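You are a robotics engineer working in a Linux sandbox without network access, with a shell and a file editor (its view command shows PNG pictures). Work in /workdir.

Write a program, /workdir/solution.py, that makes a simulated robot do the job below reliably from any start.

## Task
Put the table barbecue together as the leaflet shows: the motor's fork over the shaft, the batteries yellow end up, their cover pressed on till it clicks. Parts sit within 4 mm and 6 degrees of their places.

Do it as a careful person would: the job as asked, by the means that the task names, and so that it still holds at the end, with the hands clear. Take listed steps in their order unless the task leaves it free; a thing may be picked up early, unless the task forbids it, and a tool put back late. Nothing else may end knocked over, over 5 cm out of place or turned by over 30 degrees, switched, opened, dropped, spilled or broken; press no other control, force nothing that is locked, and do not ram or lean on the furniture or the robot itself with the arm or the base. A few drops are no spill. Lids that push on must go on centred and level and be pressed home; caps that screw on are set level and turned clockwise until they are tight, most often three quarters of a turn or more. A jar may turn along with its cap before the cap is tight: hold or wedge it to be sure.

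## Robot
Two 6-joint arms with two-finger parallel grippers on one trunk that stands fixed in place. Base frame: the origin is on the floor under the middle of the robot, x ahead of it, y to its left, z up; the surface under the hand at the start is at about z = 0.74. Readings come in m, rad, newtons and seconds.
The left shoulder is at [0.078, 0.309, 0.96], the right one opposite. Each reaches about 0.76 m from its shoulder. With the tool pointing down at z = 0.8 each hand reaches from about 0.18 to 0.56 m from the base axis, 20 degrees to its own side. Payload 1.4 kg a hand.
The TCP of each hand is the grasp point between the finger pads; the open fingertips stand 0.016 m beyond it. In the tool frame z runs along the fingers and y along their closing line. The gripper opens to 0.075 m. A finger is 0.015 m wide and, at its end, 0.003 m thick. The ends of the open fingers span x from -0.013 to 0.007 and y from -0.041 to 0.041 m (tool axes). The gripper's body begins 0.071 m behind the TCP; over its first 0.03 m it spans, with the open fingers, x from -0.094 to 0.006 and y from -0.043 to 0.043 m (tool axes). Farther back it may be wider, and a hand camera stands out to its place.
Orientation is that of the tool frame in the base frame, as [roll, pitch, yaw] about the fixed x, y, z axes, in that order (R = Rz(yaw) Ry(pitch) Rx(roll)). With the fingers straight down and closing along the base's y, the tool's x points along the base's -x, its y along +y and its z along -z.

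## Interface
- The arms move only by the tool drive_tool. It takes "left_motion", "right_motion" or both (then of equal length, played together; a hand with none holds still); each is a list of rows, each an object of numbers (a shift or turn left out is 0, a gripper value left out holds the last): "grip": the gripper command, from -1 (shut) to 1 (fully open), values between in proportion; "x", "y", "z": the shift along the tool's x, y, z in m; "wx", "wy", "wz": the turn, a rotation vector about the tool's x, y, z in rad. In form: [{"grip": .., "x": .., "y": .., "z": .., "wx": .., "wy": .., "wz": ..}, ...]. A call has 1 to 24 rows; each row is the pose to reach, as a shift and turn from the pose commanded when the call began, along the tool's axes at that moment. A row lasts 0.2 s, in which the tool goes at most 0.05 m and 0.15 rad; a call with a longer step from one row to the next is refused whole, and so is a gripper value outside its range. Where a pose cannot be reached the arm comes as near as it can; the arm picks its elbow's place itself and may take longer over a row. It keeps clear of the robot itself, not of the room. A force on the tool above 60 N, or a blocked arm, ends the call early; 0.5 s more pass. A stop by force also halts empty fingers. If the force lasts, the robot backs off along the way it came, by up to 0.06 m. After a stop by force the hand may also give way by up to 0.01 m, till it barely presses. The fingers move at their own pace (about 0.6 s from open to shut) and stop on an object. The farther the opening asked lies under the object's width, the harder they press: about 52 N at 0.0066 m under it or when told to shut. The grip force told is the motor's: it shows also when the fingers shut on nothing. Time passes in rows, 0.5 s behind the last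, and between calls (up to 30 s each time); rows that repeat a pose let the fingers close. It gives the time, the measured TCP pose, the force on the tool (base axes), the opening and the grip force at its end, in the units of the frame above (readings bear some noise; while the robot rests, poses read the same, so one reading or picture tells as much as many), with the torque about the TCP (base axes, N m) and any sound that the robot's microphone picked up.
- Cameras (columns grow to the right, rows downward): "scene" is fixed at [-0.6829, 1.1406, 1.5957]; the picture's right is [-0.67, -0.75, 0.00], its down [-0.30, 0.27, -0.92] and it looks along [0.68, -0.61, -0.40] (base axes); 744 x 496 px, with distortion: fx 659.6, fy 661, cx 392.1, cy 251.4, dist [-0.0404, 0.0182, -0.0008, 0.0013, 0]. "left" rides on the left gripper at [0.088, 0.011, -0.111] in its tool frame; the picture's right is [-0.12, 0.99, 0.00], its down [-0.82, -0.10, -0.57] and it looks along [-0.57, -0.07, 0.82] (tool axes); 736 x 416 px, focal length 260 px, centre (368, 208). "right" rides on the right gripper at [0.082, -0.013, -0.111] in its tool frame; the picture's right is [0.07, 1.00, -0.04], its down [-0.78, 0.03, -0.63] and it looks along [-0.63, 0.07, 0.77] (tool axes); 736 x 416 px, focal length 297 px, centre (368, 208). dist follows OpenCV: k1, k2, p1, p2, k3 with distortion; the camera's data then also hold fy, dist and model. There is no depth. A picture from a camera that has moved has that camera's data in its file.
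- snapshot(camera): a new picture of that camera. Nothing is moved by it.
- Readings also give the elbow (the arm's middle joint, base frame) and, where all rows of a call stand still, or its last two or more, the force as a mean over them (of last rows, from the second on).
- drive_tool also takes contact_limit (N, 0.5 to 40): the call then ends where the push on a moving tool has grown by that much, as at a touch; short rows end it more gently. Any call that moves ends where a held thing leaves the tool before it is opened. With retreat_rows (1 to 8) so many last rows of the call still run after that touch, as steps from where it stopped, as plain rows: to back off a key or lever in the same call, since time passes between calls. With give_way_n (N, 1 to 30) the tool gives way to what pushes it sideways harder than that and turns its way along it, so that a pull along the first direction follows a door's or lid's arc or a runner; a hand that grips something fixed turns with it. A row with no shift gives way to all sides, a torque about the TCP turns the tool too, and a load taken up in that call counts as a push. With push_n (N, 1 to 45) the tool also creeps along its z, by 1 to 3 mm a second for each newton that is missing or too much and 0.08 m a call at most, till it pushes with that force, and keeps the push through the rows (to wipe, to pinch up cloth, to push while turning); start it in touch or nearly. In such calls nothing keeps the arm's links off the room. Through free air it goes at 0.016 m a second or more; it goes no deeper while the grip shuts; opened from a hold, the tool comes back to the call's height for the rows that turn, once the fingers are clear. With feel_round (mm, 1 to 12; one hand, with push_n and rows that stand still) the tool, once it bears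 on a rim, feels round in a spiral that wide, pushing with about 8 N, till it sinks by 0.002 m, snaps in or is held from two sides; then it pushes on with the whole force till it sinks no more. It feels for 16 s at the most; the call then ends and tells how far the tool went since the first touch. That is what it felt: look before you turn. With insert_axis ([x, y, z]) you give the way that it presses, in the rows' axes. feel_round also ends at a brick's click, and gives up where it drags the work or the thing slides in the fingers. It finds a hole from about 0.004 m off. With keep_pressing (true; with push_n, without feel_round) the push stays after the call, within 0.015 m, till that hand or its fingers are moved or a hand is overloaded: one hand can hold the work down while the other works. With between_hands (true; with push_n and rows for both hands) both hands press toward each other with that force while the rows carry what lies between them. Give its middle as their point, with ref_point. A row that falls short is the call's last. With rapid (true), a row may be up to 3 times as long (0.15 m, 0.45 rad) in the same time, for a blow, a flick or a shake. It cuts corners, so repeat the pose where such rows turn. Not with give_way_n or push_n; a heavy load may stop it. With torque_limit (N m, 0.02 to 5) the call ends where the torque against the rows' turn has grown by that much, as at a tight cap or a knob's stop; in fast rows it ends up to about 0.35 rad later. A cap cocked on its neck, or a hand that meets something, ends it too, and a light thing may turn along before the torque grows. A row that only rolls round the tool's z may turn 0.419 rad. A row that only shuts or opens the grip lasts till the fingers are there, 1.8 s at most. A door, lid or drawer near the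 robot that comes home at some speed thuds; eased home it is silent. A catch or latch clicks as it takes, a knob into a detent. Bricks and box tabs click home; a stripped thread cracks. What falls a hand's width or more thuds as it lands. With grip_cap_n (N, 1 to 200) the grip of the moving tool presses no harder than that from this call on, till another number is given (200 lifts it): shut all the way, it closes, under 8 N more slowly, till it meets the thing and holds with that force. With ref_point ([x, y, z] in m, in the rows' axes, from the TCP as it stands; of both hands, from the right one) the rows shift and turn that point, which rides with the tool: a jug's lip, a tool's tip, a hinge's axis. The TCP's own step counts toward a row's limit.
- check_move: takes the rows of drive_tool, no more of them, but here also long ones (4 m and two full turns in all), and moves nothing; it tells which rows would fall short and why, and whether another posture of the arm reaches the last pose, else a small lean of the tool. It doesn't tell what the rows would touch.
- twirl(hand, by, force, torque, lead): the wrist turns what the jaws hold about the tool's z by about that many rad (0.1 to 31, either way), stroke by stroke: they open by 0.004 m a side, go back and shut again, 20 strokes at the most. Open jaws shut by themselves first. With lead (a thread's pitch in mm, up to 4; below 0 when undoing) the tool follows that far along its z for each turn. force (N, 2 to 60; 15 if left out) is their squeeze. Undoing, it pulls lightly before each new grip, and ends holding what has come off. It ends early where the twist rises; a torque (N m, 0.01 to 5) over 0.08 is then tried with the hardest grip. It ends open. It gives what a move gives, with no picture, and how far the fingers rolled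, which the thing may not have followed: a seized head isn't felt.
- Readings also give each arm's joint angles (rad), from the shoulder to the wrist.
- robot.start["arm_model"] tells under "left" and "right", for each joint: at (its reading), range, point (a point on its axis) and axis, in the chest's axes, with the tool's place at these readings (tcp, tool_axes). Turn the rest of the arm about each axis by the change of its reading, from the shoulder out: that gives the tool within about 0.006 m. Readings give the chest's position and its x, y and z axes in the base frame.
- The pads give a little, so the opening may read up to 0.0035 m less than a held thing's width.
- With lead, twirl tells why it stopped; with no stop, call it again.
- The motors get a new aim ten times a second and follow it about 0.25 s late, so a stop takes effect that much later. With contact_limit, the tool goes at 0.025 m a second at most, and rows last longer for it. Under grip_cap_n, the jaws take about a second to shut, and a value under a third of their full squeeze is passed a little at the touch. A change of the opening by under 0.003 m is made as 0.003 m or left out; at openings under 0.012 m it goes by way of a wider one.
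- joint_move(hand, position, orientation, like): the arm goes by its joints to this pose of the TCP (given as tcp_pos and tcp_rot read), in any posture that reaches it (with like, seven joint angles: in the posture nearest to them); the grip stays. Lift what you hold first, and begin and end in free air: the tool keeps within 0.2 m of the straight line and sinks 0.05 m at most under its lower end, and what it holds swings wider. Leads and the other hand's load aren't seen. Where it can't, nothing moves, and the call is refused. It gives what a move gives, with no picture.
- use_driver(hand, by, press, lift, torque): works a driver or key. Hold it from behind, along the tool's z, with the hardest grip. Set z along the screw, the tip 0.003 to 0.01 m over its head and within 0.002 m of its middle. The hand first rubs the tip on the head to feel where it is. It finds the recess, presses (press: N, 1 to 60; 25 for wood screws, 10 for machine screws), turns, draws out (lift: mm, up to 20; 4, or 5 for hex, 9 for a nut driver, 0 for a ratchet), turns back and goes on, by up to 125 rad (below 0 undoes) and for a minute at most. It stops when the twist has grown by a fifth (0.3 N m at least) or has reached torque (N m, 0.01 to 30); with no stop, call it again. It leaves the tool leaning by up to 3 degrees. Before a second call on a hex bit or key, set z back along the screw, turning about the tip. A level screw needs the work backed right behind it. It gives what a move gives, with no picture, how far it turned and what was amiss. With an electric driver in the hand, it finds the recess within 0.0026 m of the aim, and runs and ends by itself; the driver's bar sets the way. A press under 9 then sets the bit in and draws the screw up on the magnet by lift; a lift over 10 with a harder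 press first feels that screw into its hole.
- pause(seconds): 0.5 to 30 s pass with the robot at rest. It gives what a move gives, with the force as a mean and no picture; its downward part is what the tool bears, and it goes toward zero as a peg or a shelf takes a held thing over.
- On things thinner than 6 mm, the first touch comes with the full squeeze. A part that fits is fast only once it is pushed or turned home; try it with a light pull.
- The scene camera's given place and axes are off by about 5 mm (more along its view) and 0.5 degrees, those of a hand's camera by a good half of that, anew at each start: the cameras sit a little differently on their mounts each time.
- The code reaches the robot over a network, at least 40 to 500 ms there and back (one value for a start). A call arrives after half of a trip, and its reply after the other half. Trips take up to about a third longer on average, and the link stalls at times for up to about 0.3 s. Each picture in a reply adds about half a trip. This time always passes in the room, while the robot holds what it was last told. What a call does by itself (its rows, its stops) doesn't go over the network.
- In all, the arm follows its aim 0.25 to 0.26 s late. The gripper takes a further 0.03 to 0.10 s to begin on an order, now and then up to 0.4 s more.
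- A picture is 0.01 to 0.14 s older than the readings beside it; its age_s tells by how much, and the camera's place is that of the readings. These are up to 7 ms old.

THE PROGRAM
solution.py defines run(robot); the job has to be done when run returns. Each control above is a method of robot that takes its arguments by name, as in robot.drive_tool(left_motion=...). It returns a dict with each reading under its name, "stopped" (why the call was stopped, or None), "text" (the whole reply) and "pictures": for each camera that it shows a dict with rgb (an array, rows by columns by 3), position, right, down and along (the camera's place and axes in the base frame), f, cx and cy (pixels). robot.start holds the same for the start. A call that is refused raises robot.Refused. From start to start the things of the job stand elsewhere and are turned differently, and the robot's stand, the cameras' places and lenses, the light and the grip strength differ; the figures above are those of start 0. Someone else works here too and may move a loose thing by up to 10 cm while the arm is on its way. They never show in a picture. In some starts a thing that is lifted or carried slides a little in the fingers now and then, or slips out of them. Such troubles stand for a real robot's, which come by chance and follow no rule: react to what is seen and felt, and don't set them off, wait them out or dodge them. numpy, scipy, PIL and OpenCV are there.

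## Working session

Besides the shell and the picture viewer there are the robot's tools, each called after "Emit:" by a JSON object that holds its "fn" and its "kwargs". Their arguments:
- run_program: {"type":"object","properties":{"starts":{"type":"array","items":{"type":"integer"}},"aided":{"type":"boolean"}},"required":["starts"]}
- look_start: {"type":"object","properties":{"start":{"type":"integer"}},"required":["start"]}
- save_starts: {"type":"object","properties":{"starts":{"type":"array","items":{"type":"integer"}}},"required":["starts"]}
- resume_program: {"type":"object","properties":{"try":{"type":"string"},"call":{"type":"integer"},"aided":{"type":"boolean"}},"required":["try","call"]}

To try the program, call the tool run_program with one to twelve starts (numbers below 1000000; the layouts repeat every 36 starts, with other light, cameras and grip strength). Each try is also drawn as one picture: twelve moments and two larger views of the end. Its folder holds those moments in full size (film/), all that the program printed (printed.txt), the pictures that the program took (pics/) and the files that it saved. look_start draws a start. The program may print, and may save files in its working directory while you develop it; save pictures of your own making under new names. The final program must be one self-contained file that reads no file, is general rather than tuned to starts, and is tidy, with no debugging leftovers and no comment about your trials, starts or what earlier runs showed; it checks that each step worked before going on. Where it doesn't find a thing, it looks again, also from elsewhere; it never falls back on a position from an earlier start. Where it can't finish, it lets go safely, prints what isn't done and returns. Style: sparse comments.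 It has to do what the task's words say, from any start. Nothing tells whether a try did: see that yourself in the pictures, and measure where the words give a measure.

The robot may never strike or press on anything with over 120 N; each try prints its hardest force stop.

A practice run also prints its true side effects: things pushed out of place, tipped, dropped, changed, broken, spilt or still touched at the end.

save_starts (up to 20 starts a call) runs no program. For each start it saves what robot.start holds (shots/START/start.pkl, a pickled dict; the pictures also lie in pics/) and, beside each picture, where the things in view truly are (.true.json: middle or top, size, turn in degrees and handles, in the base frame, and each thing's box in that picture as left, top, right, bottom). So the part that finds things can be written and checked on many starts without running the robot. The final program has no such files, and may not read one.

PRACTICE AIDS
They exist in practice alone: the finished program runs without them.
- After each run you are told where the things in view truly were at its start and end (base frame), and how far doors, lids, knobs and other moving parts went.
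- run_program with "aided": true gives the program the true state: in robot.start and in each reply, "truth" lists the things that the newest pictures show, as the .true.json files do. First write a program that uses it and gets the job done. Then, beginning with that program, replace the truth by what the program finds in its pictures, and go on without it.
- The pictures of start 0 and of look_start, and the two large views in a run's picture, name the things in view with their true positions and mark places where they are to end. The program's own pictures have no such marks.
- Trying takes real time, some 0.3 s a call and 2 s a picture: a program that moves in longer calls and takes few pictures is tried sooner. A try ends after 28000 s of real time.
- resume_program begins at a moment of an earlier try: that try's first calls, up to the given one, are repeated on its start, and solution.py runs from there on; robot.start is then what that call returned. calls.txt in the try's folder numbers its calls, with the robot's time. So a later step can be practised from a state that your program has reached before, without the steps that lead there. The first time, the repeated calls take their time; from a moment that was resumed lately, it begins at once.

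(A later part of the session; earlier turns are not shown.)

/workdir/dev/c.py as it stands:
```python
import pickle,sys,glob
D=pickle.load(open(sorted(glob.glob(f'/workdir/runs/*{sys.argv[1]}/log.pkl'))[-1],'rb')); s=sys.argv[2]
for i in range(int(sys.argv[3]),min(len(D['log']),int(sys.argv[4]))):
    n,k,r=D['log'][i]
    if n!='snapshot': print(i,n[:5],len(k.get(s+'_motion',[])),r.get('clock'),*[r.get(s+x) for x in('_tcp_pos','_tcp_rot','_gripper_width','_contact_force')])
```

```bash
cd /workdir && cat src/i_job.py
```

```text
from g_plan import *  # build: drop


# ---------------------------------------------------------------- handling the parts

CREEP = sigmas(0.4, 0.1, 0.4, 0.15, 0.8, 0.15)
OFFSETS = np.transpose(combinations(*[np.arange(-3.2, 3.3, 0.4) * MM] * 2))
PATIENCE = 45


class Handler(Planner):
    """Takes, carries, drags and seats things, and checks each move."""

    def base(self, step):
        return self.all(MOTOR)[0] if STEPS[step][0] in (BATTERY, COVER) else self.trough

    def seat(self, step):
        base, seat = self.base(step), self.seat_on_trough(step)
        if base is not self.trough:
            seat = inv(self.seat_on_trough(self.parts.index(base))) @ seat
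        return base.at @ seat

    def off_seat(self, step):
        off = twist_between(np.eye(4), inv(self.seat(step)) @ self.parts[step].at)
        return off * [1, 1, 1, STEPS[step][0] not in (SHAFT, SPIT), 1, STEPS[step][0] is not BATTERY]

    def in_seat(self, step):
        """Whether a part is in its seat, anywhere within the play that it has there."""
        off = np.abs(self.off_seat(step))
        off[:2] = (off[:2] - self.parts[step].kind.slack).clip(0)
        return bool(norm(off[:3]) < 0.0033 and norm(off[3:]) < 6 * DEG)

    def approach(self, arm, thing, grip, opening, short=0, rise=0):
        """Brings the jaws to a pose on the thing, looking on the way."""
        planned = thing.at @ grip
        thing.tried.append(planned)
        self.park(self.other(arm))
        self.hover(arm, planned)
        for back in [0.03] * (3 if opening > WIDEST else 1) + [short]:
            view = self.look(arm)
            seen = self.track(view, thing)
            if seen is False:
                raise Lost(thing)
            if seen is None and len(thing.tried) < 6:
                thing.tried += [planned] * 2
                raise Trouble(f"the {thing.kind.name} is hidden from the {arm.side} hand")
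            self.mind_twins([view], thing)
            change = twist_between(planned, thing.at @ grip)
            if norm(change[:3]) > 0.012 or norm(change[3:]) > 8 * DEG:
                thing.tried.pop()
                raise Trouble(f"the {thing.kind.name} has moved")
            if arm.solve(shift(z=np.array([0, rise])) @ thing.at @ grip)[1].min() < 0:
                raise Trouble(f"the {thing.kind.name} is out of the {arm.side} arm's reach")
            if back > short:
                arm.jaws(opening)
            arm.trim()
            arm.move(self.stand_off(arm, thing.at @ grip, back, opening), 0.008)

    def grasp(self, arm, thing, hold):
        kind = thing.kind
        self.approach(arm, thing, self.grips(kind)[hold], self.opening(kind, hold), rise=self.lift(thing))
        blocked = norm(arm.miss[:3]) > 0.007
        if not blocked:
            arm.jaws(0)
        print('  width', arm.width, 'miss', arm.miss / sigmas(1, 1, 1, 1, 1, 1))  # dev
        gripped = -0.0035 < arm.width - kind.holds.widths[hold] * self.scale < 0.002 and arm.width > 0.001
        if blocked or not gripped:
            arm.jaws(self.opening(kind, hold))
            arm.move(self.stand_off(arm, arm.at, 0.03, arm.width))
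            raise Trouble(f"the {kind.name} was not gripped well")

    def take(self, arm, thing, hold, like):
        kind, grip = thing.kind, self.grips(thing.kind)[hold]
        note(f'{kind.name.split()[-1]}:{arm.side[0]}{hold}@{kind.holds.rows[hold, 4]:.0f}')  # dev
        thing.local = thing.local @ kind.turns[like]
        self.grasp(arm, thing, hold)
        offset = twist_between(np.eye(4), inv(arm.at) @ thing.at @ grip)
        print('  offset', offset / sigmas(1, 1, 1, 1, 1, 1))  # dev
        centred = nudged(np.eye(4), offset * [1, 0, 1, 0, 1, 0])
        lift = shift(z=self.lift(thing))
        thing.origins.append((thing.parent, thing.local))
        thing.attach(arm, arm.at @ centred @ inv(grip), sigmas(1.2, 0.6, 1.2, 0.6, 0.8, 0.6))
        arm.hold(thing)
        self.track_load(self.look(arm), thing, carried=False)
        arm.held_at, lifted = thing.local, lift @ thing.at
        arm.move(lift @ arm.aim, 0.008)
        self.watch(arm)
        if thing.at[2, 3] < lifted[2, 3] - 0.003:
            arm.trim()
            arm.move(self.within_reach(arm, shift(*(lifted - thing.at)[:3, 3]) @ arm.at), 0.004)

    def preview(self, arm, tool):
        """Looks at the trough from where a load that hides it is going to be held."""
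        self.park(self.other(arm))
        self.travel(arm, self.within_reach(arm, shift(z=0.08) @ tool), 0.065)
        if not self.track(self.look(arm), self.trough):
            raise Lost(self.trough)

    def watch(self, arm, base=None):
        """Looks at how the load sits in the hand, and at what it is to go on."""
        view = self.look(arm)
        arm.held.loosen(CREEP)
        if base is not None and not self.track(view, base):
            base = self.trough if base.rides_on(self.trough) else base
            fit = self.fit(view, base)
            if fit.length > 150 and fit.score < base.kind.plain:
                raise Lost(base)
        self.track_load(view, arm.held)

    def bring_over(self, arm, tool):
        """Goes to a pose by way of a height at which the load has room all round."""
        tools = shift(z=np.arange(6) * 0.01) @ tool
        angles, spare = arm.solve(tools)
        gaps = self.clearance(arm, angles, arm.width, self.load_of(arm))
        roomy = np.argmax(gaps.clip(0, 0.017).round(3) * (spare > 0.02))
        self.travel(arm, tools[roomy])
        if roomy:
            arm.trim()
            arm.move(tools[roomy], 0.004)
            arm.move(tools[0], 0.006)

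    def lower(self, arm, place, start, end):
        """Lets the load down over a place until it bears; tells how high over it that is."""
        lag = 0
        for height in np.r_[np.arange(start - 0.002, end + 0.001, -0.004), end]:
            arm.move(shift(z=height) @ place @ inv(arm.held.local), 0.003)
            print('  down', round(height / MM), arm.miss / sigmas(1, 1, 1, 1, 1, 1), arm.force)  # dev
            if arm.miss[2] > np.clip(lag + 0.0018, 0.0028, 0.006):
                break
            lag = arm.miss[2]
        return arm.held.at[2, 3] - place[2, 3]

    def leeway(self, arm, entry, attempt):
        """How high over its seat a load may bear and still count as in. Later on it need only be
        past the rim, and at last it may also have slid in the fingers unseen."""
        kind = arm.held.kind
        if kind is COVER:
            return 0.0032 if attempt < 2 else 0.0036
        caught = np.clip(entry - (0.003 if kind is SHAFT else 0.01), 0.004, 0.01)
        slid = min(entry - 0.003, LONGEST_SLIDE) - arm.slide if entry > 0.02 else 0
        return max([0.004, caught, slid][:attempt // 2 + 1])

    def insert(self, arm, base, seat, entry):
        """Lets the load into a seat on `base`. Where it lands on the rim, it is lifted and tried
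        at the likeliest spot that is left."""
        thing, rim = arm.held, entry * self.scale
        stretch = np.maximum(thing.kind.slack / 0.0018, 1)
        chances = np.exp(-0.5 * (norm(OFFSETS, axis=1) / 0.0013) ** 2)
        lip = 0.007 if thing.kind is COVER else rim

        def tool(aside, height):
            if arm.solve(base.at @ seat @ shift(z=np.array([0, entry])) @ inv(thing.local))[1].min() < -0.03:
                raise Trouble(f"the {thing.kind.name}'s seat is out of reach")
            return self.within_reach(arm, base.at @ seat @ shift(*aside, height) @ inv(thing.local))

        def off():
            return twist_between(np.eye(4), inv(base.at @ seat) @ thing.at)

        self.bring_over(arm, tool((0, 0), rim + 0.02))
        for attempt in range(16):
            aside = OFFSETS[chances.argmax()] * stretch
            base.loosen(0.5 * RATTLED * (attempt > 0))
            for height in (0.012, 0.007, 0.003)[attempt > 0:]:
                if attempt % 2 == 0 and height > 0.003:
                    self.watch(arm, base)
                if attempt == 0 or height == 0.003:
                    arm.trim()
                arm.move(tool(aside, rim + height), 0.004)
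                print('  over', aside / MM, off() / sigmas(1, 1, 1, 1, 1, 1), 'miss', arm.miss / sigmas(1, 1, 1, 1, 1, 1), arm.force)  # dev
            chances *= 1 - 0.8 * np.exp(-0.5 * (norm(OFFSETS - off()[:2] / stretch, axis=1) / 0.0006) ** 2)
            height = self.lower(arm, base.at @ seat @ shift(*aside), rim, min(0, -arm.slide))
            if height < self.leeway(arm, entry, attempt):
                self.watch(arm, base)
                print('  lowered', (off() / sigmas(1, 1, 1, 1, 1, 1)).round(1))  # dev
                if off()[2] < self.leeway(arm, entry, attempt) and norm(off()[3:]) < 4 * DEG:
                    return
            note('x')  # dev
            rim = lip = max(lip, min(height, rim + 0.004, entry + LONGEST_SLIDE))
            arm.move(tool(aside, rim + 0.012), 0.008)
        raise Trouble(f"the {thing.kind.name} does not go into its seat")

    def centre(self, arm, step):
        """Shifts a load that has much play in its seat to the middle of it."""
        for _ in range(3):
            *aside, height = self.off_seat(step)[:3]
            if norm(aside * (arm.held.kind.slack > 0.002)) < 0.001:
                break
            note('c')  # dev
            arm.move(self.seat(step) @ shift(z=0.006) @ inv(arm.held.local), 0.003)
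            arm.trim()
            self.lower(arm, self.seat(step), 0.005, min(height, 0.002))
            self.watch(arm, self.base(step))
            print('  centred', self.off_seat(step) / sigmas(1, 1, 1, 1, 1, 1))  # dev

    def release(self, arm, thing, parent, place, deviations):
        """Opens the jaws a little and draws them away. The thing rests level with the place."""
        arm.held, thing.fallen = None, parent is self.table and place[2, 2] < 0.9
        thing.attach(parent, nudged(place, twist_between(place, thing.at) * (PUSHED > 0)), deviations)
        arm.jaws(arm.width + 0.008)
        self.withdraw(arm)

    def withdraw(self, arm):
        tool = arm.at
        arm.move(self.within_reach(arm, shift(z=0.028) @ tool), 0.008)
        self.hover(arm, tool)

    def suppose_seated(self, step):
        thing, slack = self.parts[step], self.parts[step].kind.slack
        off = self.off_seat(step)[:2].clip(-slack / 2, slack / 2)
        thing.attach(self.base(step), self.seat(step) @ shift(*off),
                     sigmas(*(0.6 * slack / MM), 0.5, 0.4, 0.3, 0.6))

    def looks_seated(self, views, step):
        """Whether the pictures show a part in its seat; None if they cannot show it."""
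        self.suppose_seated(step)
        for view in views:
            self.track(view, self.base(step))
        self.mind_jolt(views, self.parts[step])
        seen = [self.observe(view, self.parts[step]) for view in views]
        print('  end', self.parts[step].kind.name, seen, (self.off_seat(step) / sigmas(1, 1, 1, 1, 1, 1)).round(1))  # dev
        if any(one is not None for one in seen):
            return any(seen) and self.in_seat(step)

    def check(self, views, step):
        """Makes sure that a part is in its seat; in doubt, by closer looks from more and more sides.
        The grate has so much play that it is seated anew if it has strayed."""
        thing, closer = self.parts[step], []
        middle = apply(self.seat(step), thing.kind.shape.middle * self.scale)
        for sides in ((0.8, -0.8), (-1.6, 0, 1.6), ()):
            if self.looks_seated(views, step) is not False:
                break
            if not sides:
                self.done.discard(step)
                thing.fallen = True
                raise Lost(thing)
            note('?')  # dev
            self.suppose_seated(step)
            views = closer = closer + self.look_at(middle, 0.2, sides)
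        strayed = thing.kind is GRATE and norm(self.off_seat(step)[:2]) > 0.0018 + 0.0007 * self.recentrings
        if strayed and self.docked and np.isfinite(self.plan_direct(step)[0]):
            self.recentrings += 1
            self.done.discard(step)

    def put(self, arm, step):
        thing, base = self.parts[step], self.base(step)
        self.insert(arm, base, inv(base.at) @ self.seat(step), thing.kind.entry)
        if thing.kind in (GRATE, SHAFT, SPIT):
            self.centre(arm, step)
        self.done.add(step)
        self.latched |= thing.kind is COVER and arm.clicked
        self.shaken |= thing.kind is MOTOR or step == len(STEPS) - 2 or self.off_seat(step)[2] > 0.0045
        self.release(arm, thing, base, self.seat(step), JOLTED)
        self.check([self.look(arm)], step)
        thing.tried.clear()

    def put_back(self, arm):
        thing, (parent, local) = arm.held, arm.held.origins[-1]
        note('back')  # dev
        *aside, height = thing.at[:3, 3] - (parent.at @ local)[:3, 3]
        if norm(aside) < 0.005 and height < self.lift(thing) - 0.008:
            self.lower(arm, parent.at @ local, height, 0)
        elif parent is self.table:
            return self.set_down(arm, parent.at @ local)
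        else:
            self.insert(arm, parent, local, thing.kind.entry if parent.rides_on(self.trough) else thing.kind.lift)
        self.release(arm, thing, parent, parent.at @ local, JOLTED)

    def set_down(self, arm, spot):
        thing = arm.held
        self.travel(arm, self.within_reach(arm, shift(z=0.018) @ spot @ inv(thing.local)))
        self.watch(arm)
        arm.trim()
        self.lower(arm, spot, 0.012, -0.001)
        self.release(arm, thing, self.table, spot, STANDING)
        if self.track(self.look(arm), thing) is False:
            raise Lost(thing)

    def press(self, step):
        """Presses on a seated part with the fingertips, ever harder, till it clicks."""
        cost, arm, touch = self.plan_press(step)
        self.presses += 1
        if not np.isfinite(cost):
            raise Trouble("no hand can press on the cover")
        self.approach(arm, self.trough, touch, 0.024, 0.008)
        start, arm.clicked = arm.at, False
        for force in (6, 14, 22, 28, 34, 40, 45, 45):
            arm.push(force)
            print('  press', force, twist_between(start, arm.at) / sigmas(1, 1, 1, 1, 1, 1), arm.force, tru('cover', 'trough'))  # dev
            if arm.clicked or start[2, 3] - arm.at[2, 3] > 0.02:
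                break
        self.latched, self.shaken = arm.clicked, True
        note(f'press{force}{"!" if arm.clicked else "?"}')  # dev
        arm.move(start, 0.003)
        self.withdraw(arm)
        self.check([self.look(arm)], step)

    def pull(self, thing):
        """Slides a part into reach under a fingertip, and tells whether there was a way to."""
        plan = self.plan_pull(thing)
        if plan is None:
            return False
        arm, tool, way = plan
        note(f'pull{thing.kind.name}{arm.joints_for(tool)[0].round(1)}{way.round(3)}')  # dev
        touch, thing.pulls = inv(thing.at) @ tool, thing.pulls + 1
        self.approach(arm, thing, inv(thing.at) @ shift(z=0.008) @ tool, WIDEST)
        arm.trim()
        pressed = shift(z=-0.006) @ thing.at @ touch
        arm.move(pressed, 0.003)
        print('  pressed', arm.miss / sigmas(1, 1, 1, 1, 1, 1), arm.force)  # dev
        thing.attach(self.table, shift(*way) @ thing.at, STANDING + PUSHED * [0.7, 0.7, 0, 0, 0, 3])
        arm.move(shift(*way) @ pressed, 0.005)
        print('  pulled', arm.miss / sigmas(1, 1, 1, 1, 1, 1), arm.force)  # dev
        self.withdraw(arm)
        view = self.look(arm)
        self.mind_slide(view, thing, np.linspace(-way / 8, -way, 8), 60)
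        if not self.track(view, thing):
            raise Lost(thing)
        return True

    def drag(self, path):
        """Slides the trough along a way as far as one grip takes it; tells whether to its end."""
        plan = self.plan_trough_grip(path)
        if plan is None:
            raise Trouble("no hand can move the trough")
        arm, hold, reach = plan
        note(f'drag:{arm.side[0]}{reach}/{len(path)}>{yaw_of(path[-1]) / DEG:.0f}')  # dev
        self.grasp(arm, self.trough, hold)
        offset, self.shaken = inv(self.trough.at) @ arm.at, bool(self.done)
        self.trough.attach(arm, self.trough.at, STANDING)
        try:
            arm.follow(arm.solve(path[:reach] @ offset)[0], pace=0.2)
            self.trough.tried.clear()
            arm.move(arm.at, 0.004)
        finally:
            self.release(arm, self.trough, self.table, path[reach - 1], STANDING + PUSHED / 2)
        if not self.track(self.look(arm), self.trough):
            raise Lost(self.trough)
        return reach == len(path)


# ---------------------------------------------------------------- the job

COVERED_BY = {GRATE: SPIT, REST: SPIT, SHAFT: BATTERY, MOTOR: BATTERY, BATTERY: COVER, SPIT: GUARD}
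COVER_STEP = [kind for kind, _, _ in STEPS].index(COVER)


class Job(Handler):
    def __init__(self, robot):
        super().__init__(robot)
        self.done, self.missing, self.errands = set(), [], []
        self.arrived = self.docked = self.shaken = self.latched = False
        self.presses = self.recentrings = 0

    def take_stock(self):
        self.survey()
        self.trough, self.parts = self.all(TROUGH)[0], []
        for kind, _, _ in STEPS:
            self.parts.append(next(thing for thing in self.all(kind) if thing not in self.parts))
        self.mark_table()

    def carry(self, arm, step, hold, like, errand):
        """Takes up a part. What is to be done with it is tried in turn till the hand is free."""
        self.errands = [errand, self.put_back, self.put_back]
        self.done.discard(step)
        self.take(arm, self.parts[step], hold, like)

    def move_aside(self, step, keep_off=()):
        plan = self.plan_shift(step, keep_off)
        if plan is not None:
            arm, hold, like, spot = plan
            note('aside')  # dev
            self.carry(arm, step, hold, like, partial(self.set_down, spot=spot))
        return plan is not None

    def bring_trough(self, step):
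        """Works toward a place for the trough where the hands reach all its seats, and tells
        whether there was anything to do."""
        path, barring = self.plan_drag([k for k in range(step, len(STEPS) if step else 1)
                                        if k not in self.done], DRAG_COST * (1 + 2 * self.arrived))
        if barring:
            swept = [(TROUGH.shape, stand @ pose(np.eye(3) * self.scale)) for stand in path]
            if not self.move_aside(self.parts.index(barring[0]), swept):
                raise Trouble(f"the {barring[0].kind.name} is in the trough's way")
        elif len(path) > 1:
            self.arrived = self.drag(path) and step > 0
        else:
            self.docked = step > 0
        return bool(barring) or len(path) > 1

    def review(self):
        """Checks the parts that are in place and can still be reached."""
        views = self.look_at(apply(self.trough.body[1], TROUGH.shape.middle), 0.26)
        if not sum(bool(self.track(view, self.trough)) for view in views):
            raise Lost(self.trough)
        placed = [STEPS[step][0] for step in self.done]
        for step in sorted(self.done):
            if COVERED_BY.get(STEPS[step][0]) not in placed:
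                self.check(views, step)
        self.shaken = False

    def look_again(self, thing):
        """Looks whether a thing and its neighbours are still where they were."""
        views = self.look_at(thing.at[:3, 3], 0.26)
        for other in self.things:
            if other.parent is self.table and norm(other.at[:3, 3] - thing.at[:3, 3]) < 0.15:
                seen = [self.track(view, other) for view in views]
                if False in seen and not any(seen):
                    raise Lost(other)

    def take_easiest(self, step):
        """Gives a step that one of the like parts which is easiest to take."""
        open_steps = [k for k in range(len(STEPS)) if STEPS[k][0] is STEPS[step][0] and k not in self.done]
        other = min(open_steps, key=lambda k: self.taking(self.parts[k]) + 0.5 * (k != step))
        self.parts[step], self.parts[other] = self.parts[other], self.parts[step]

    def advance(self, step):
        """Does the next thing that a step needs."""
        thing = self.parts[step]
        easiest = min(self.seat_costs(arm, step).min() for arm in self.arms)
        if (step and not self.docked or easiest > HOPELESS_COST) and self.bring_trough(step):
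            return
        if self.shaken:
            return self.review()
        if thing.kind is SHAFT and step + 1 in self.done and self.move_aside(step + 1):
            return
        if thing.kind is BATTERY:
            self.take_easiest(step)
            thing = self.parts[step]
        unsteady = thing.kind in (BATTERY, MOTOR) or thing.at[2, 2] < 0.9
        if self.taking(thing) > (HOPELESS_COST + 2 if unsteady else PULL_COST) + thing.pulls and self.pull(thing):
            return
        cost, arm, hold, like = self.plan_direct(step)
        print(' cost', round(cost, 1), round(easiest, 1))  # dev
        regrip = REGRIP_COST + RESCUE * thing.fallen if thing.parent is self.table else 2 * HOPELESS_COST
        if cost > easiest + regrip and self.move_aside(step):
            return
        if not np.isfinite(cost):
            if self.bring_trough(step):
                return
            self.look_again(thing)
            raise Trouble(f"no hand can bring the {thing.kind.name} to its seat")
        if thing.kind in (GRATE, GUARD) and not thing.rides_on(self.trough):
            self.preview(arm, self.seat(step) @ self.grips(thing.kind)[hold])
        self.carry(arm, step, hold, like, partial(self.put, step=step))

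    def recover(self, thing):
        """Finds a thing again. It may have gone with what it rests on, or fallen."""
        base = thing.parent
        if isinstance(base, Thing) and not thing.fallen:
            views = self.look_at(apply(base.body[1], base.kind.shape.middle), 0.32)
            if not sum(bool(self.track(view, base)) for view in views):
                return self.recover(base)
            if False not in [self.track(view, thing) for view in views]:
                return
            thing.fallen = True
        steps = [step for step, part in enumerate(self.parts) if part.rides_on(thing) and thing.fallen]
        self.done -= set(steps)
        likely = [thing.at] + [self.seat(step) for step in steps[:1]]
        self.search(thing, likely + [parent.at @ local for parent, local in thing.origins[-1:]])
        if steps and self.in_seat(steps[0]):
            self.suppose_seated(steps[0])
            self.done, thing.fallen = self.done | set(steps), False
        self.shaken |= bool(self.done) and (bool(steps) or thing is self.trough)
        self.docked &= thing is not self.trough

    def act(self):
        """Does the one thing that is most urgent, and tells whether there was any."""
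        busy = [arm for arm in self.arms if arm.held]
        if self.missing:
            self.recover(self.missing[-1])
            self.missing.pop()
        elif busy:
            self.errands[0](busy[0])
        elif COVER_STEP in self.done and not self.latched and self.presses < 3:
            self.press(COVER_STEP)
        elif len(self.done) < len(STEPS):
            self.advance(min(set(range(len(STEPS))) - self.done))
        else:
            return False
        return True

    def take_in(self, trouble):
        """Takes note of what has gone wrong."""
        note(f'[{trouble} #{len(LOG)}]')  # dev
        if not isinstance(trouble, Lost):
            self.errands = self.errands[1:] or [self.let_go]
            return
        thing = trouble.thing
        if thing.parent in self.arms:
            thing.parent.held, thing.fallen = None, True
            thing.attach(self.table, shift(z=self.level - thing.at[2, 3]) @ thing.at, JOLTED)
        self.missing.append(thing)

    def let_go(self, arm):
        """Sets the load down at the nearest spot of the table that has room for it and the hand."""
        thing = arm.held
        upright = shift(z=-thing.kind.shape.low[2])
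        spots = np.concatenate([self.free_spots(thing, lie)[0] for lie in thing.kind.lies + [upright]])
        spots = spots[np.isfinite(self.strain(arm, spots @ inv(thing.local), 0.03))]
        tools = spots @ inv(thing.local)
        gaps = self.clearance(arm, arm.solve(tools)[0], arm.width + 0.008)
        costs = (self.strain(arm, tools, 0.03) + np.where(gaps > 0, 300 * (0.01 - gaps).clip(0), np.inf)
                 + 10 * norm(twist_between(thing.at, spots) * np.repeat([1, 0.1], 3), axis=1))
        if not np.isfinite(costs).any():
            raise Trouble(f"there is no place for the {arm.held.kind.name}")
        self.set_down(arm, spots[costs.argmin()])

    def work(self):
        self.take_stock()
        most, idle = 0, 0
        while idle < PATIENCE:
            try:
                if not self.act():
                    return
            except Trouble as trouble:
                idle += 10 if self.missing and not isinstance(trouble, Lost) else 2
                self.take_in(trouble)
            most, idle = max(most, len(self.done)), 0 if len(self.done) > most else idle + 1
        raise Trouble("the job makes no headway")

    def wind_up(self):
        """Frees the hands, draws them back, and says what is left undone."""
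        for arm in self.arms:
            for chore in [self.let_go] * bool(arm.held) + [self.park]:
                try:
                    chore(arm)
                except Trouble as trouble:
                    print(f"While clearing up: {trouble}.")
        left = [kind.name for step, (kind, _, _) in enumerate(STEPS) if step not in self.done]
        left += ["the cover's click"] * (not self.latched)
        print(f"Not done: {', '.join(left)}." if left else "The barbecue is put together.")


def run(robot):
    job = Job(robot)
    try:
        job.work()
    except Trouble as trouble:
        print(f"Stopped: {trouble}.")
    job.wind_up()
```

```bash
cd /workdir && cat runs/036_start173/printed.txt | tail -5 | cut -c1-1500; python dev/c.py 036_start173 right 318 336
```

```text
grate:l28@40 c c c drag:r12/12>-169 grate:l14@10 c c rest:r37@20 rest:r40@47 shaft:r81@20 motor:r13@0 battery:r105@40 aside battery:r272@62 [right arm was stopped #330] back aside battery:r295@64 [right arm was stopped #355] back aside battery:r295@64 [right arm was stopped #380] back pullbattery[-0.1  1.5 -0.8 -2.1 -0.1 -1.6][-0.15  0.01 -0.  ] battery:r193@40 cover:r13@0 x press34! spit:l3@10 c spit:l2@0 spit:l3@10 spit:l4@20 c c spit:l5@30 guard:r147@20 The barbecue is put together. 2259s
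318 drive 5 674.4 [0.7921, -0.3265, 0.8096] [3.138, 1.138, 3.035] 0.0526 [-8.1, 0.3, 1.4]
319 drive 2 675.9 [0.7914, -0.3263, 0.808] [-3.135, 1.133, 3.046] 0.023 [-4.0, 0.4, 0.9]
321 drive 4 678.4 [0.7909, -0.3265, 0.8239] [-3.133, 1.126, 3.047] 0.023 [-8.0, 0.5, 1.0]
323 drive 24 685.9 [0.4913, -0.1215, 0.9255] [3.009, 1.251, 2.967] 0.023 [3.0, 1.2, -0.7]
324 drive 5 687.7 [0.4818, -0.124, 0.8186] [3.02, 1.237, 2.988] 0.023 [-2.3, -0.4, 2.5]
326 drive 4 690.7 [0.4829, -0.1207, 0.8132] [3.063, 1.246, 3.037] 0.023 [-6.6, -3.3, 20.3]
327 drive 3 692.1 [0.4825, -0.1186, 0.8108] [3.107, 1.246, 3.094] 0.023 [-15.4, -5.0, 41.5]
328 drive 3 693.6 [0.4817, -0.1186, 0.8074] [-3.14, 1.241, 3.133] 0.023 [-16.6, -3.0, 47.0]
329 drive 2 694.9 [0.4824, -0.1146, 0.813] [-3.134, 1.249, -3.128] 0.023 [-8.6, -0.7, 25.2]
330 drive 19 699.6 [0.7745, -0.3357, 0.8114] [3.124, 1.239, 2.997] 0.023 [-6.2, -1.5, 6.0]
331 joint 0 700.8 [0.78, -0.3278, 0.8185] [3.115, 1.252, 3.004] 0.023 [-7.0, -0.8, 1.1]
333 drive 4 703.9 [0.7798, -0.3258, 0.8135] [3.11, 1.253, 3.006] 0.023 [2.3, -0.8, 8.4]
334 drive 3 705.6 [0.7796, -0.3257, 0.8121] [3.108, 1.251, 3.006] 0.023 [-4.9, -0.1, 10.3]
335 drive 2 706.9 [0.78, -0.3254, 0.8121] [3.11, 1.251, 3.006] 0.031 [-1.5, -0.9, 11.1]
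```

```bash
cd /workdir && cat src/d_arm.py
```

```text
from b_parts import *  # build: drop
from c_view import *  # build: drop


# ---------------------------------------------------------------- what is known, and how well

class Belief:
    """One Kalman filter over the kit's size, the arms' faults and all poses."""

    def __init__(self):
        self.spread, self.members = np.zeros((0, 0)), []
        self.scale = 1.0
        self.span = self.join(self, [0.025])

    def join(self, member, deviations):
        first = len(self.spread)
        self.spread = block_diag(self.spread, np.diag(np.square(deviations)))
        self.members.append(member)
        return slice(first, len(self.spread))

    def correct(self, change):
        self.scale *= 1 + change[0]

    def fade(self, span, share, deviations):
        """Keeps a share of what is known about some states and adds new doubt."""
        self.spread[span] *= share
        self.spread[:, span] *= share
        self.spread[span, span] += np.diag(np.square(deviations))

    def update(self, slope, noise, information, pull):
        shared = self.spread @ slope.T
        gain = shared @ inv(np.eye(6) + information @ (slope @ shared + noise))
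        self.spread -= gain @ information @ shared.T
        self.spread = (self.spread + self.spread.T) / 2
        change = gain @ pull
        for member in self.members:
            member.correct(change[member.span])


class Frame:
    """An estimated pose, fixed to a parent frame or to the room."""

    def __init__(self, belief, parent, local, deviations):
        self.belief, self.parent, self.local = belief, parent, local
        self.span = belief.join(self, deviations)

    @property
    def at(self):
        return self.local if self.parent is None else self.parent.at @ self.local

    def correct(self, change):
        self.local = nudged(self.local, change)

    def slope(self):
        """How the pose in the room follows from the filter's states."""
        slope, axes = np.zeros((6, len(self.belief.spread))), np.eye(3)
        if self.parent is not None:
            axes = self.parent.at[:3, :3]
            slope = lever(axes @ self.local[:3, 3]) @ self.parent.slope()
        slope[:, self.span] += both(axes)
        return slope

    def attach(self, parent, at, deviations):
        self.parent, self.local = parent, inv(parent.at) @ at
        self.belief.fade(self.span, 0, deviations)

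    def loosen(self, deviations):
        self.belief.fade(self.span, 1, deviations)


class Thing(Frame):
    def __init__(self, kind, parent, local, deviations):
        super().__init__(parent.belief, parent, local, deviations)
        self.kind, self.fallen, self.pulls, self.tried, self.origins = kind, False, 0, [], []

    @property
    def body(self):
        """The shape, and the map from its nominal axes into the room."""
        return self.kind.shape, self.at @ pose(np.eye(3) * self.belief.scale)

    def rides_on(self, frame):
        return (frame in (self, self.parent)
                or isinstance(self.parent, Thing) and self.parent.rides_on(frame))


# ---------------------------------------------------------------- the arms

LIMITS = np.array([[-2.5, -1.535, -1.33, -3.106, -1.535, -2.059],
                   [2.5, 2.059, 1.483, -0.035, 1.535, 2.059]])
INNER_LIMITS = LIMITS + [[0.05, 0.05, 0.2, 0.05, 0.05, 0.03], [-0.03] * 6]
SHOULDER, UPPER_ARM = np.array([0.02, 0, 0]), np.array([0, 0, 0.264])
FOREARM, WRIST = np.array([0.245, 0, 0.06]), np.array([0, 0, -0.074])
HAND = np.array([0.044, 0, 0.1663])
WIDEST = 0.075
PAD = 0.0075  # from the TCP to the middle of the pads' ends

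# Joint offsets and gains, sag, the foot's shift and tilt, the tool's, and a rest that drifts.
DRIFT = sigmas(0.7, 0.7, 0.8, 0.15, 0.15, 0.15)
FAULTS = np.r_[0.02, 0.015, 0.02, 0.03, 0.03, 0.03, [0.005] * 6, 0.002, 0.003, 0.012, 0.012,
               0.007, 0.007, 0.004, 0.01, 0.01, 0.001, 0.001, 0.001, 0.005, 0.005, DRIFT]


def finger_sections():
    """Rings of corners along a finger, with its pad at y = 0."""
    rings = []
    for z, thick in ((15, 2.6), (-14.5, 6.3), (-52.6, 19.4), (-66, 19.4)):
        near, far = 6.3 + 0.067 * (15 - z), -7.3 - 0.667 * (15 - z)
        rings.append([(near, 0, z), (near, thick, z), (far, thick, z), (far, 0, z)])
    return np.array(rings)


def gripper_shape(width):
    body = box(-94, 8, -56, 56, -100, -63).corners
    solids = [Solid(body[:4], body[4:], np.zeros((0, 2, 4)))]
    for side in SIDES:
        rings = (finger_sections() + [0, width / MM / 2, 0]) * [1, side, 1]
        tip = [(rings[0, 0], rings[0, 3]), (rings[0, 0], rings[0, 1])]
        for k, (a, b) in enumerate(zip(rings, rings[1:])):
            edges = ([(a[1], b[1]), (a[3], b[3])] + tip)[:4 - 2 * k]
            solids.append(Solid(a, b, with_radius(np.reshape(edges, (-1, 2, 3)))))
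    return Shape(solids, step=1.5)


def finger_balls():
    rings, balls = finger_sections()[::-1], []
    for z in (14, 8, 2, -5, -13, -22, -32, -43, -55):
        near, far, thick = (np.interp(z, rings[:, 0, 2], values)
                            for values in (rings[:, 0, 0], rings[:, 2, 0], rings[:, 1, 1]))
        count = round((near - far) / (thick + 3))
        balls += [(x, thick / 2, z, thick / 2)
                  for x in np.linspace(far + thick / 2, near - thick / 2, max(count, 3))]
    return np.array(balls + [(-68, 9, -58, 10), (-86, 9, -64, 10)]) * MM


FINGER_BALLS = finger_balls()
HAND_BALLS = MM * np.array(
    [(x, y, -79, 18) for x in (-8, -32, -56, -80) for y in (-30, 0, 30)]
    + [(-44, 0, z, 35) for z in (-115, -155, -195)] + [(-85, 0, -112, 22)]
    + [(x, 0, -121, 9) for x in (5, 28, 50, 72)])


def camera_pose(picture):
    u, _, v = np.linalg.svd(np.c_[picture["right"], picture["down"], picture["along"]])
    return pose(u @ v, picture["position"])


class Arm:
    """One arm. `reading` and `command` are in the robot's own terms, `at` is the true pose."""

    def __init__(self, robot, belief, side):
        self.robot, self.belief, self.side = robot, belief, side
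        self.foot = np.array([0.06, 0.3 if side == "left" else -0.3, 0.96])
        self.faults = np.zeros(len(FAULTS))
        self.span = belief.join(self, FAULTS)
        self.angles, self.droop, self.miss = np.zeros((3, 6))
        self.held, self.held_at, self.held_width, self.clicked = None, None, 0, False
        self.note(robot.start)
        self.command = self.aim = self.reading
        self.in_step, self.finger_views = False, 0
        picture = robot.start["pictures"].get(side) or robot.snapshot(camera=side)["pictures"][side]
        self.mount = inv(self.reading) @ camera_pose(picture)
        self.camera = Frame(belief, self, self.mount, sigmas(3, 3, 3.5, 0.3, 0.3, 0.3))

    # kinematics

    def joints_for(self, readings):
        """Joint angles for tool poses, and how much room is left to the nearest limit."""
        wrist = readings[..., :3, 3] - readings[..., :3, :3] @ HAND - self.foot
        swing = np.arctan2(wrist[..., 1], wrist[..., 0])
        m = rz(-swing) @ readings[..., :3, :3] @ DOWN
        tip = np.arctan2(m[..., 0, 2], m[..., 2, 2])
        out = np.hypot(wrist[..., 0], wrist[..., 1]) - SHOULDER[0] - WRIST[2] * np.sin(tip)
        up = wrist[..., 2] - WRIST[2] * np.cos(tip)
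        a, b, span = norm(UPPER_ARM), norm(FOREARM), np.hypot(out, up)
        bend = np.arccos(np.clip((span ** 2 - a * a - b * b) / (2 * a * b), -1, 1))
        lean = np.arctan2(out, up) - np.arctan2(b * np.sin(bend), a + b * np.cos(bend))
        elbow = bend - np.arctan2(FOREARM[0], FOREARM[2])
        angles = np.stack([swing, lean, elbow, tip - lean - elbow,
                           -np.arcsin(m[..., 1, 2].clip(-1, 1)),
                           np.arctan2(m[..., 1, 0], m[..., 1, 1])], -1)
        spare = np.minimum(angles - LIMITS[0], LIMITS[1] - angles).min(-1)
        return angles, np.minimum(spare, 7 * (a + b - span))

    def links(self, angles):
        """The places of shoulder, elbow and both wrist joints, the joints' axes and the tool."""
        swing, tips = rz(angles[..., 0]), np.cumsum(angles[..., 1:4], -1)
        frames = [swing] + [swing @ ry(tips[..., k]) for k in range(3)]
        steps = [m @ link for m, link in zip(frames, (SHOULDER, UPPER_ARM, FOREARM, WRIST))]
        places = self.foot + np.cumsum(np.stack(steps, -2), -2)
        tool = frames[3] @ rx(angles[..., 4]) @ rz(angles[..., 5]) @ DOWN
        axes = np.stack([swing[..., 2]] + [swing[..., 1]] * 3 + [frames[3][..., 0], -tool[..., 2]], -2)
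        return places, axes, pose(tool, places[..., 3, :] + tool @ HAND)

    def sensitivity(self, angles):
        """The twist of the tool for one unit of each fault."""
        places, axes, tool = self.links(angles)
        foot = np.broadcast_to(self.foot, places[..., :1, :].shape)
        pivots = np.concatenate([foot, places, places[..., 3:, :]], -2)
        tcp, own = tool[..., None, :3, 3], tool[..., :3, :3].mT
        room = np.broadcast_to(np.eye(3), own.shape)

        def turning(axis, pivot):
            return np.concatenate([np.cross(axis, tcp - pivot), axis], -1)

        def sliding(axis):
            return np.concatenate([axis, 0 * axis], -1)

        masses = np.concatenate([(places[..., :2, :] + places[..., 1:3, :]) / 2, places[..., 3:, :],
                                 apply(tool, [[-0.044, 0, -0.11]])], -2)
        weights = np.triu(np.tile([11.8, 8.8, 7.8, 6.9], (4, 1)))
        moments = weights @ masses - weights.sum(1)[:, None] * places
        torques = (np.cross(UP, moments) * axes[..., 1:5, :]).sum(-1, keepdims=True)
        joints = turning(axes, pivots)
        return np.concatenate([joints, joints * angles[..., None], joints[..., 1:5, :] * torques,
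                               sliding(room), turning(room[..., :2, :], foot),
                               sliding(own), turning(own[..., :2, :], tcp),
                               sliding(room), turning(room, tcp)], -2).mT

    def reading_for(self, tools):
        readings = tools
        for _ in range(3):
            readings = nudged(tools, -self.sensitivity(self.joints_for(readings)[0]) @ self.faults)
        return readings

    def solve(self, tools):
        return self.joints_for(self.reading_for(tools))

    def hand_balls(self, width):
        """Balls that fill the hand, as rows of x, y, z and a radius in the tool's axes."""
        finger = FINGER_BALLS + [0, width / 2, 0, 0]
        camera = [[*apply(self.mount, [x, 0, -0.012]), 0.0135] for x in (-0.014, 0, 0.014)]
        return np.r_[finger, finger * [1, -1, 1, 1], HAND_BALLS, camera]

    def balls(self, angles, width):
        """Centres and radii of the balls of hand and forearm, and the true tool pose."""
        places, axes, tool = self.links(angles)
        tool, hand = nudged(tool, self.sensitivity(angles) @ self.faults), self.hand_balls(width)
        shares = np.linspace(0, 1, 6)[:, None]
        forearm = places[..., 1:2, :] * (1 - shares) + places[..., 2:3, :] * shares
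        drive = places[..., 3:, :] + 0.07 * axes[..., 4:5, :]
        return (np.concatenate([apply(tool, hand[:, :3]), drive, forearm], -2),
                np.r_[hand[:, 3], [0.045] * 7], tool)

    # as a member of the filter

    @property
    def at(self):
        return nudged(self.reading, self.effects @ self.faults)

    def correct(self, change):
        self.faults = self.faults + change

    def slope(self):
        slope = np.zeros((6, len(self.belief.spread)))
        slope[:, self.span] = self.effects
        return slope

    def stand_at(self, reading):
        angles = self.joints_for(reading)[0]
        kept = np.exp(-norm(angles - self.angles) / 0.8)
        self.belief.fade(slice(self.span.stop - 6, self.span.stop), kept,
                         DRIFT * np.sqrt(1 - kept ** 2))
        self.faults[-6:] *= kept
        self.reading, self.angles, self.effects = reading, angles, self.sensitivity(angles)

    # motion

    def note(self, reply):
        self.reply = reply
        axes = Rotation.from_euler("xyz", reply[f"{self.side}_tcp_rot"]).as_matrix()
        self.stand_at(pose(axes, reply[f"{self.side}_tcp_pos"]))
        self.width = reply[f"{self.side}_gripper_width"]
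        self.force = np.array(reply[f"{self.side}_contact_force"])  # dev
        self.clicked |= any(sound in str(reply.get("heard")) for sound in ("snap", "click"))

    def hold(self, thing):
        self.held, self.held_width, self.clicked = thing, self.width, False

    @property
    def slide(self):
        """How much lower the load is thought to hang than when it was gripped."""
        return (self.at @ self.held_at)[2, 3] - self.held.at[2, 3]

    def drive(self, readings, opening=None):
        """Runs through poses, one a row."""
        for first in range(0, len(readings), 24):
            goals = np.asarray(readings[first:first + 24])
            rows = [dict(zip(("x", "y", "z", "wx", "wy", "wz"), row))
                    for row in twist_between(np.eye(4), inv(self.command) @ goals).tolist()]
            if opening is not None:
                rows[0]["grip"] = float(np.clip(2 * opening / WIDEST - 1, -1, 1))
            self.note(self.robot.drive_tool(**{f"{self.side}_motion": rows}))
            self.command = goals[-1]
            stopped = self.reply["stopped"] or "out of reach" in self.reply["text"]
            if stopped:
                self.command, self.in_step = self.reading, False
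            if self.held and self.width < 0.4 * self.held_width:
                raise Lost(self.held)
            if stopped:
                raise Trouble(f"the {self.side} arm was stopped")

    def move(self, tool, step=0.012):
        """Goes straight to a true pose, and notes by how much it has missed it."""
        self.aim, wanted = tool, self.reading_for(tool)
        way = twist_between(self.command, nudged(wanted, -self.droop))
        count = int(max(norm(way[:3]) / step, norm(way[3:]) / 0.08)) + 1
        shares = np.r_[np.arange(1, count), count - 0.25, count] / count
        self.drive(nudged(self.command, shares[:, None] * way))
        self.miss = twist_between(wanted, self.reading)

    def trim(self):
        """Lets later moves make up for the last miss, as far as it is more than mere scatter."""
        size = norm(self.miss[:3])
        self.droop = self.droop + self.miss * (0.3 + 0.55 * size ** 2 / (size ** 2 + 0.0015 ** 2))
        self.miss = np.zeros(6)

    def follow(self, path, pace):
        """Goes along a path of joint angles, starting and ending gently."""
        path, self.droop = np.r_[[self.joints_for(self.command)[0]], path[1:]], np.zeros(6)
        tools = self.links(path)[2]
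        steps = twist_between(tools[:-1], tools[1:])
        rows = np.maximum(norm(steps[:, :3], axis=1) / 0.05, norm(steps[:, 3:], axis=1) / 0.15)
        done = np.r_[0, np.cumsum(rows + 1e-6)]
        count = int(done[-1] / pace) + 4
        speeds = np.minimum(np.minimum(np.arange(count) + 1, count - np.arange(count)) / 3, 1)
        wanted = np.cumsum(speeds) / speeds.sum() * done[-1]
        angles = np.stack([np.interp(wanted, done, joint) for joint in path.T], -1)
        self.drive(self.links(angles)[2])
        self.miss = twist_between(self.command, self.reading)

    def fall_in_step(self):
        """After a stop the commanded pose is not known exactly; a joint move sets it anew."""
        try:
            self.note(self.robot.joint_move(
                hand=self.side, position=self.command[:3, 3].tolist(),
                orientation=Rotation.from_matrix(self.command[:3, :3]).as_euler("xyz").tolist(),
                like=self.reply[f"{self.side}_joint angles"]))
            self.in_step = True
        except self.robot.Refused:
            self.command = self.reading
        self.miss = twist_between(self.command, self.reading)

    def push(self, force):
        self.note(self.robot.drive_tool(**{f"{self.side}_motion": [{}] * 8}, push_n=force))
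        self.command, self.in_step = self.reading, False

    def jaws(self, opening):
        self.drive([self.command] * 2, opening)
```

```bash
cd /workdir && sed -n 315,340p runs/036_start173/calls.txt | cut -c1-220; grep -n "272" runs/036_start173/out.txt | head; cat dev/v.sh
```

```text
315 669.7 s drive_tool
316 671.8 s drive_tool
317 672.2 s snapshot
318 674.4 s drive_tool
319 675.9 s drive_tool
320 676.3 s snapshot
321 678.4 s drive_tool
322 678.8 s snapshot
323 685.9 s drive_tool
324 687.7 s drive_tool
325 688.1 s snapshot
326 690.7 s drive_tool
327 692.1 s drive_tool
328 693.6 s drive_tool
329 694.9 s drive_tool
330 699.6 s drive_tool
331 700.8 s joint_move
332 701.2 s snapshot
333 703.9 s drive_tool
334 705.6 s drive_tool
335 706.9 s drive_tool
336 709.0 s drive_tool
337 711.0 s drive_tool
338 712.4 s drive_tool
339 712.8 s snapshot
340 724.3 s drive_tool
200:  slide [186. 209. 246. 317. 391. 467. 501. 461. 418. 364. 272. 159. 144.]
278:     fit 272 pic 14 spit 0.00/0 d [0. 0. 0. 0. 0. 0.] scale 0.9835
833:     fit 802 pic 26 battery cover 0.53/272 d [-0.2 -1.1  0.2 -0.  -0.3 -0. ] scale 0.9817
1386:     fit 1272 pic 145 grate 0.49/2352 d [ 3.   0.6 -0.4  0.8 -3.7  0.1] scale 0.9764
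2473:     fit 2243 pic 294 battery 0.68/272 d [ 0.6 -0.3  1.8  0.8  1.3 -0. ] scale 0.9766
2504:     fit 2272 pic 296 battery 0.65/268 d [-1.4  0.9 -0.1  1.5  2.5 -0. ] scale 0.9766
2506:     fit 2274 pic 296 battery 0.69/272 d [ 1.3 -0.8 -0.1 -1.6 -2.4  0. ] scale 0.9766
2602:NOTE battery:r272@62 313
2741:     fit 2476 pic 332 battery 0.33/272 d [ 0.3  0.1  0.4 -0.1 -1.9 -0. ] scale 0.9769
3016:     fit 2720 pic 374 battery 0.21/282 d [ 1.6 -0.3  0.2  0.2  0.7 -0. ] scale 0.9764
#!/bin/bash
# v.sh RUN from-pattern nlines : folded log from a pattern on
awk -v P="$2" 'index($0,P){s=1} s' /workdir/runs/$1/out.txt | awk '/^ +fit/{k=$4 $5; sub(/ scale.*/,""); gsub(/ +/," "); if(k!=last&&p)print p; p=$0;last=k;next} /slide/{next} {if(p)print p; p=""; gsub(/ +/," "); print substr($0,1,'${W:-130}')}' | grep -v "${X:-^$}" | head -n ${3:-30}
```

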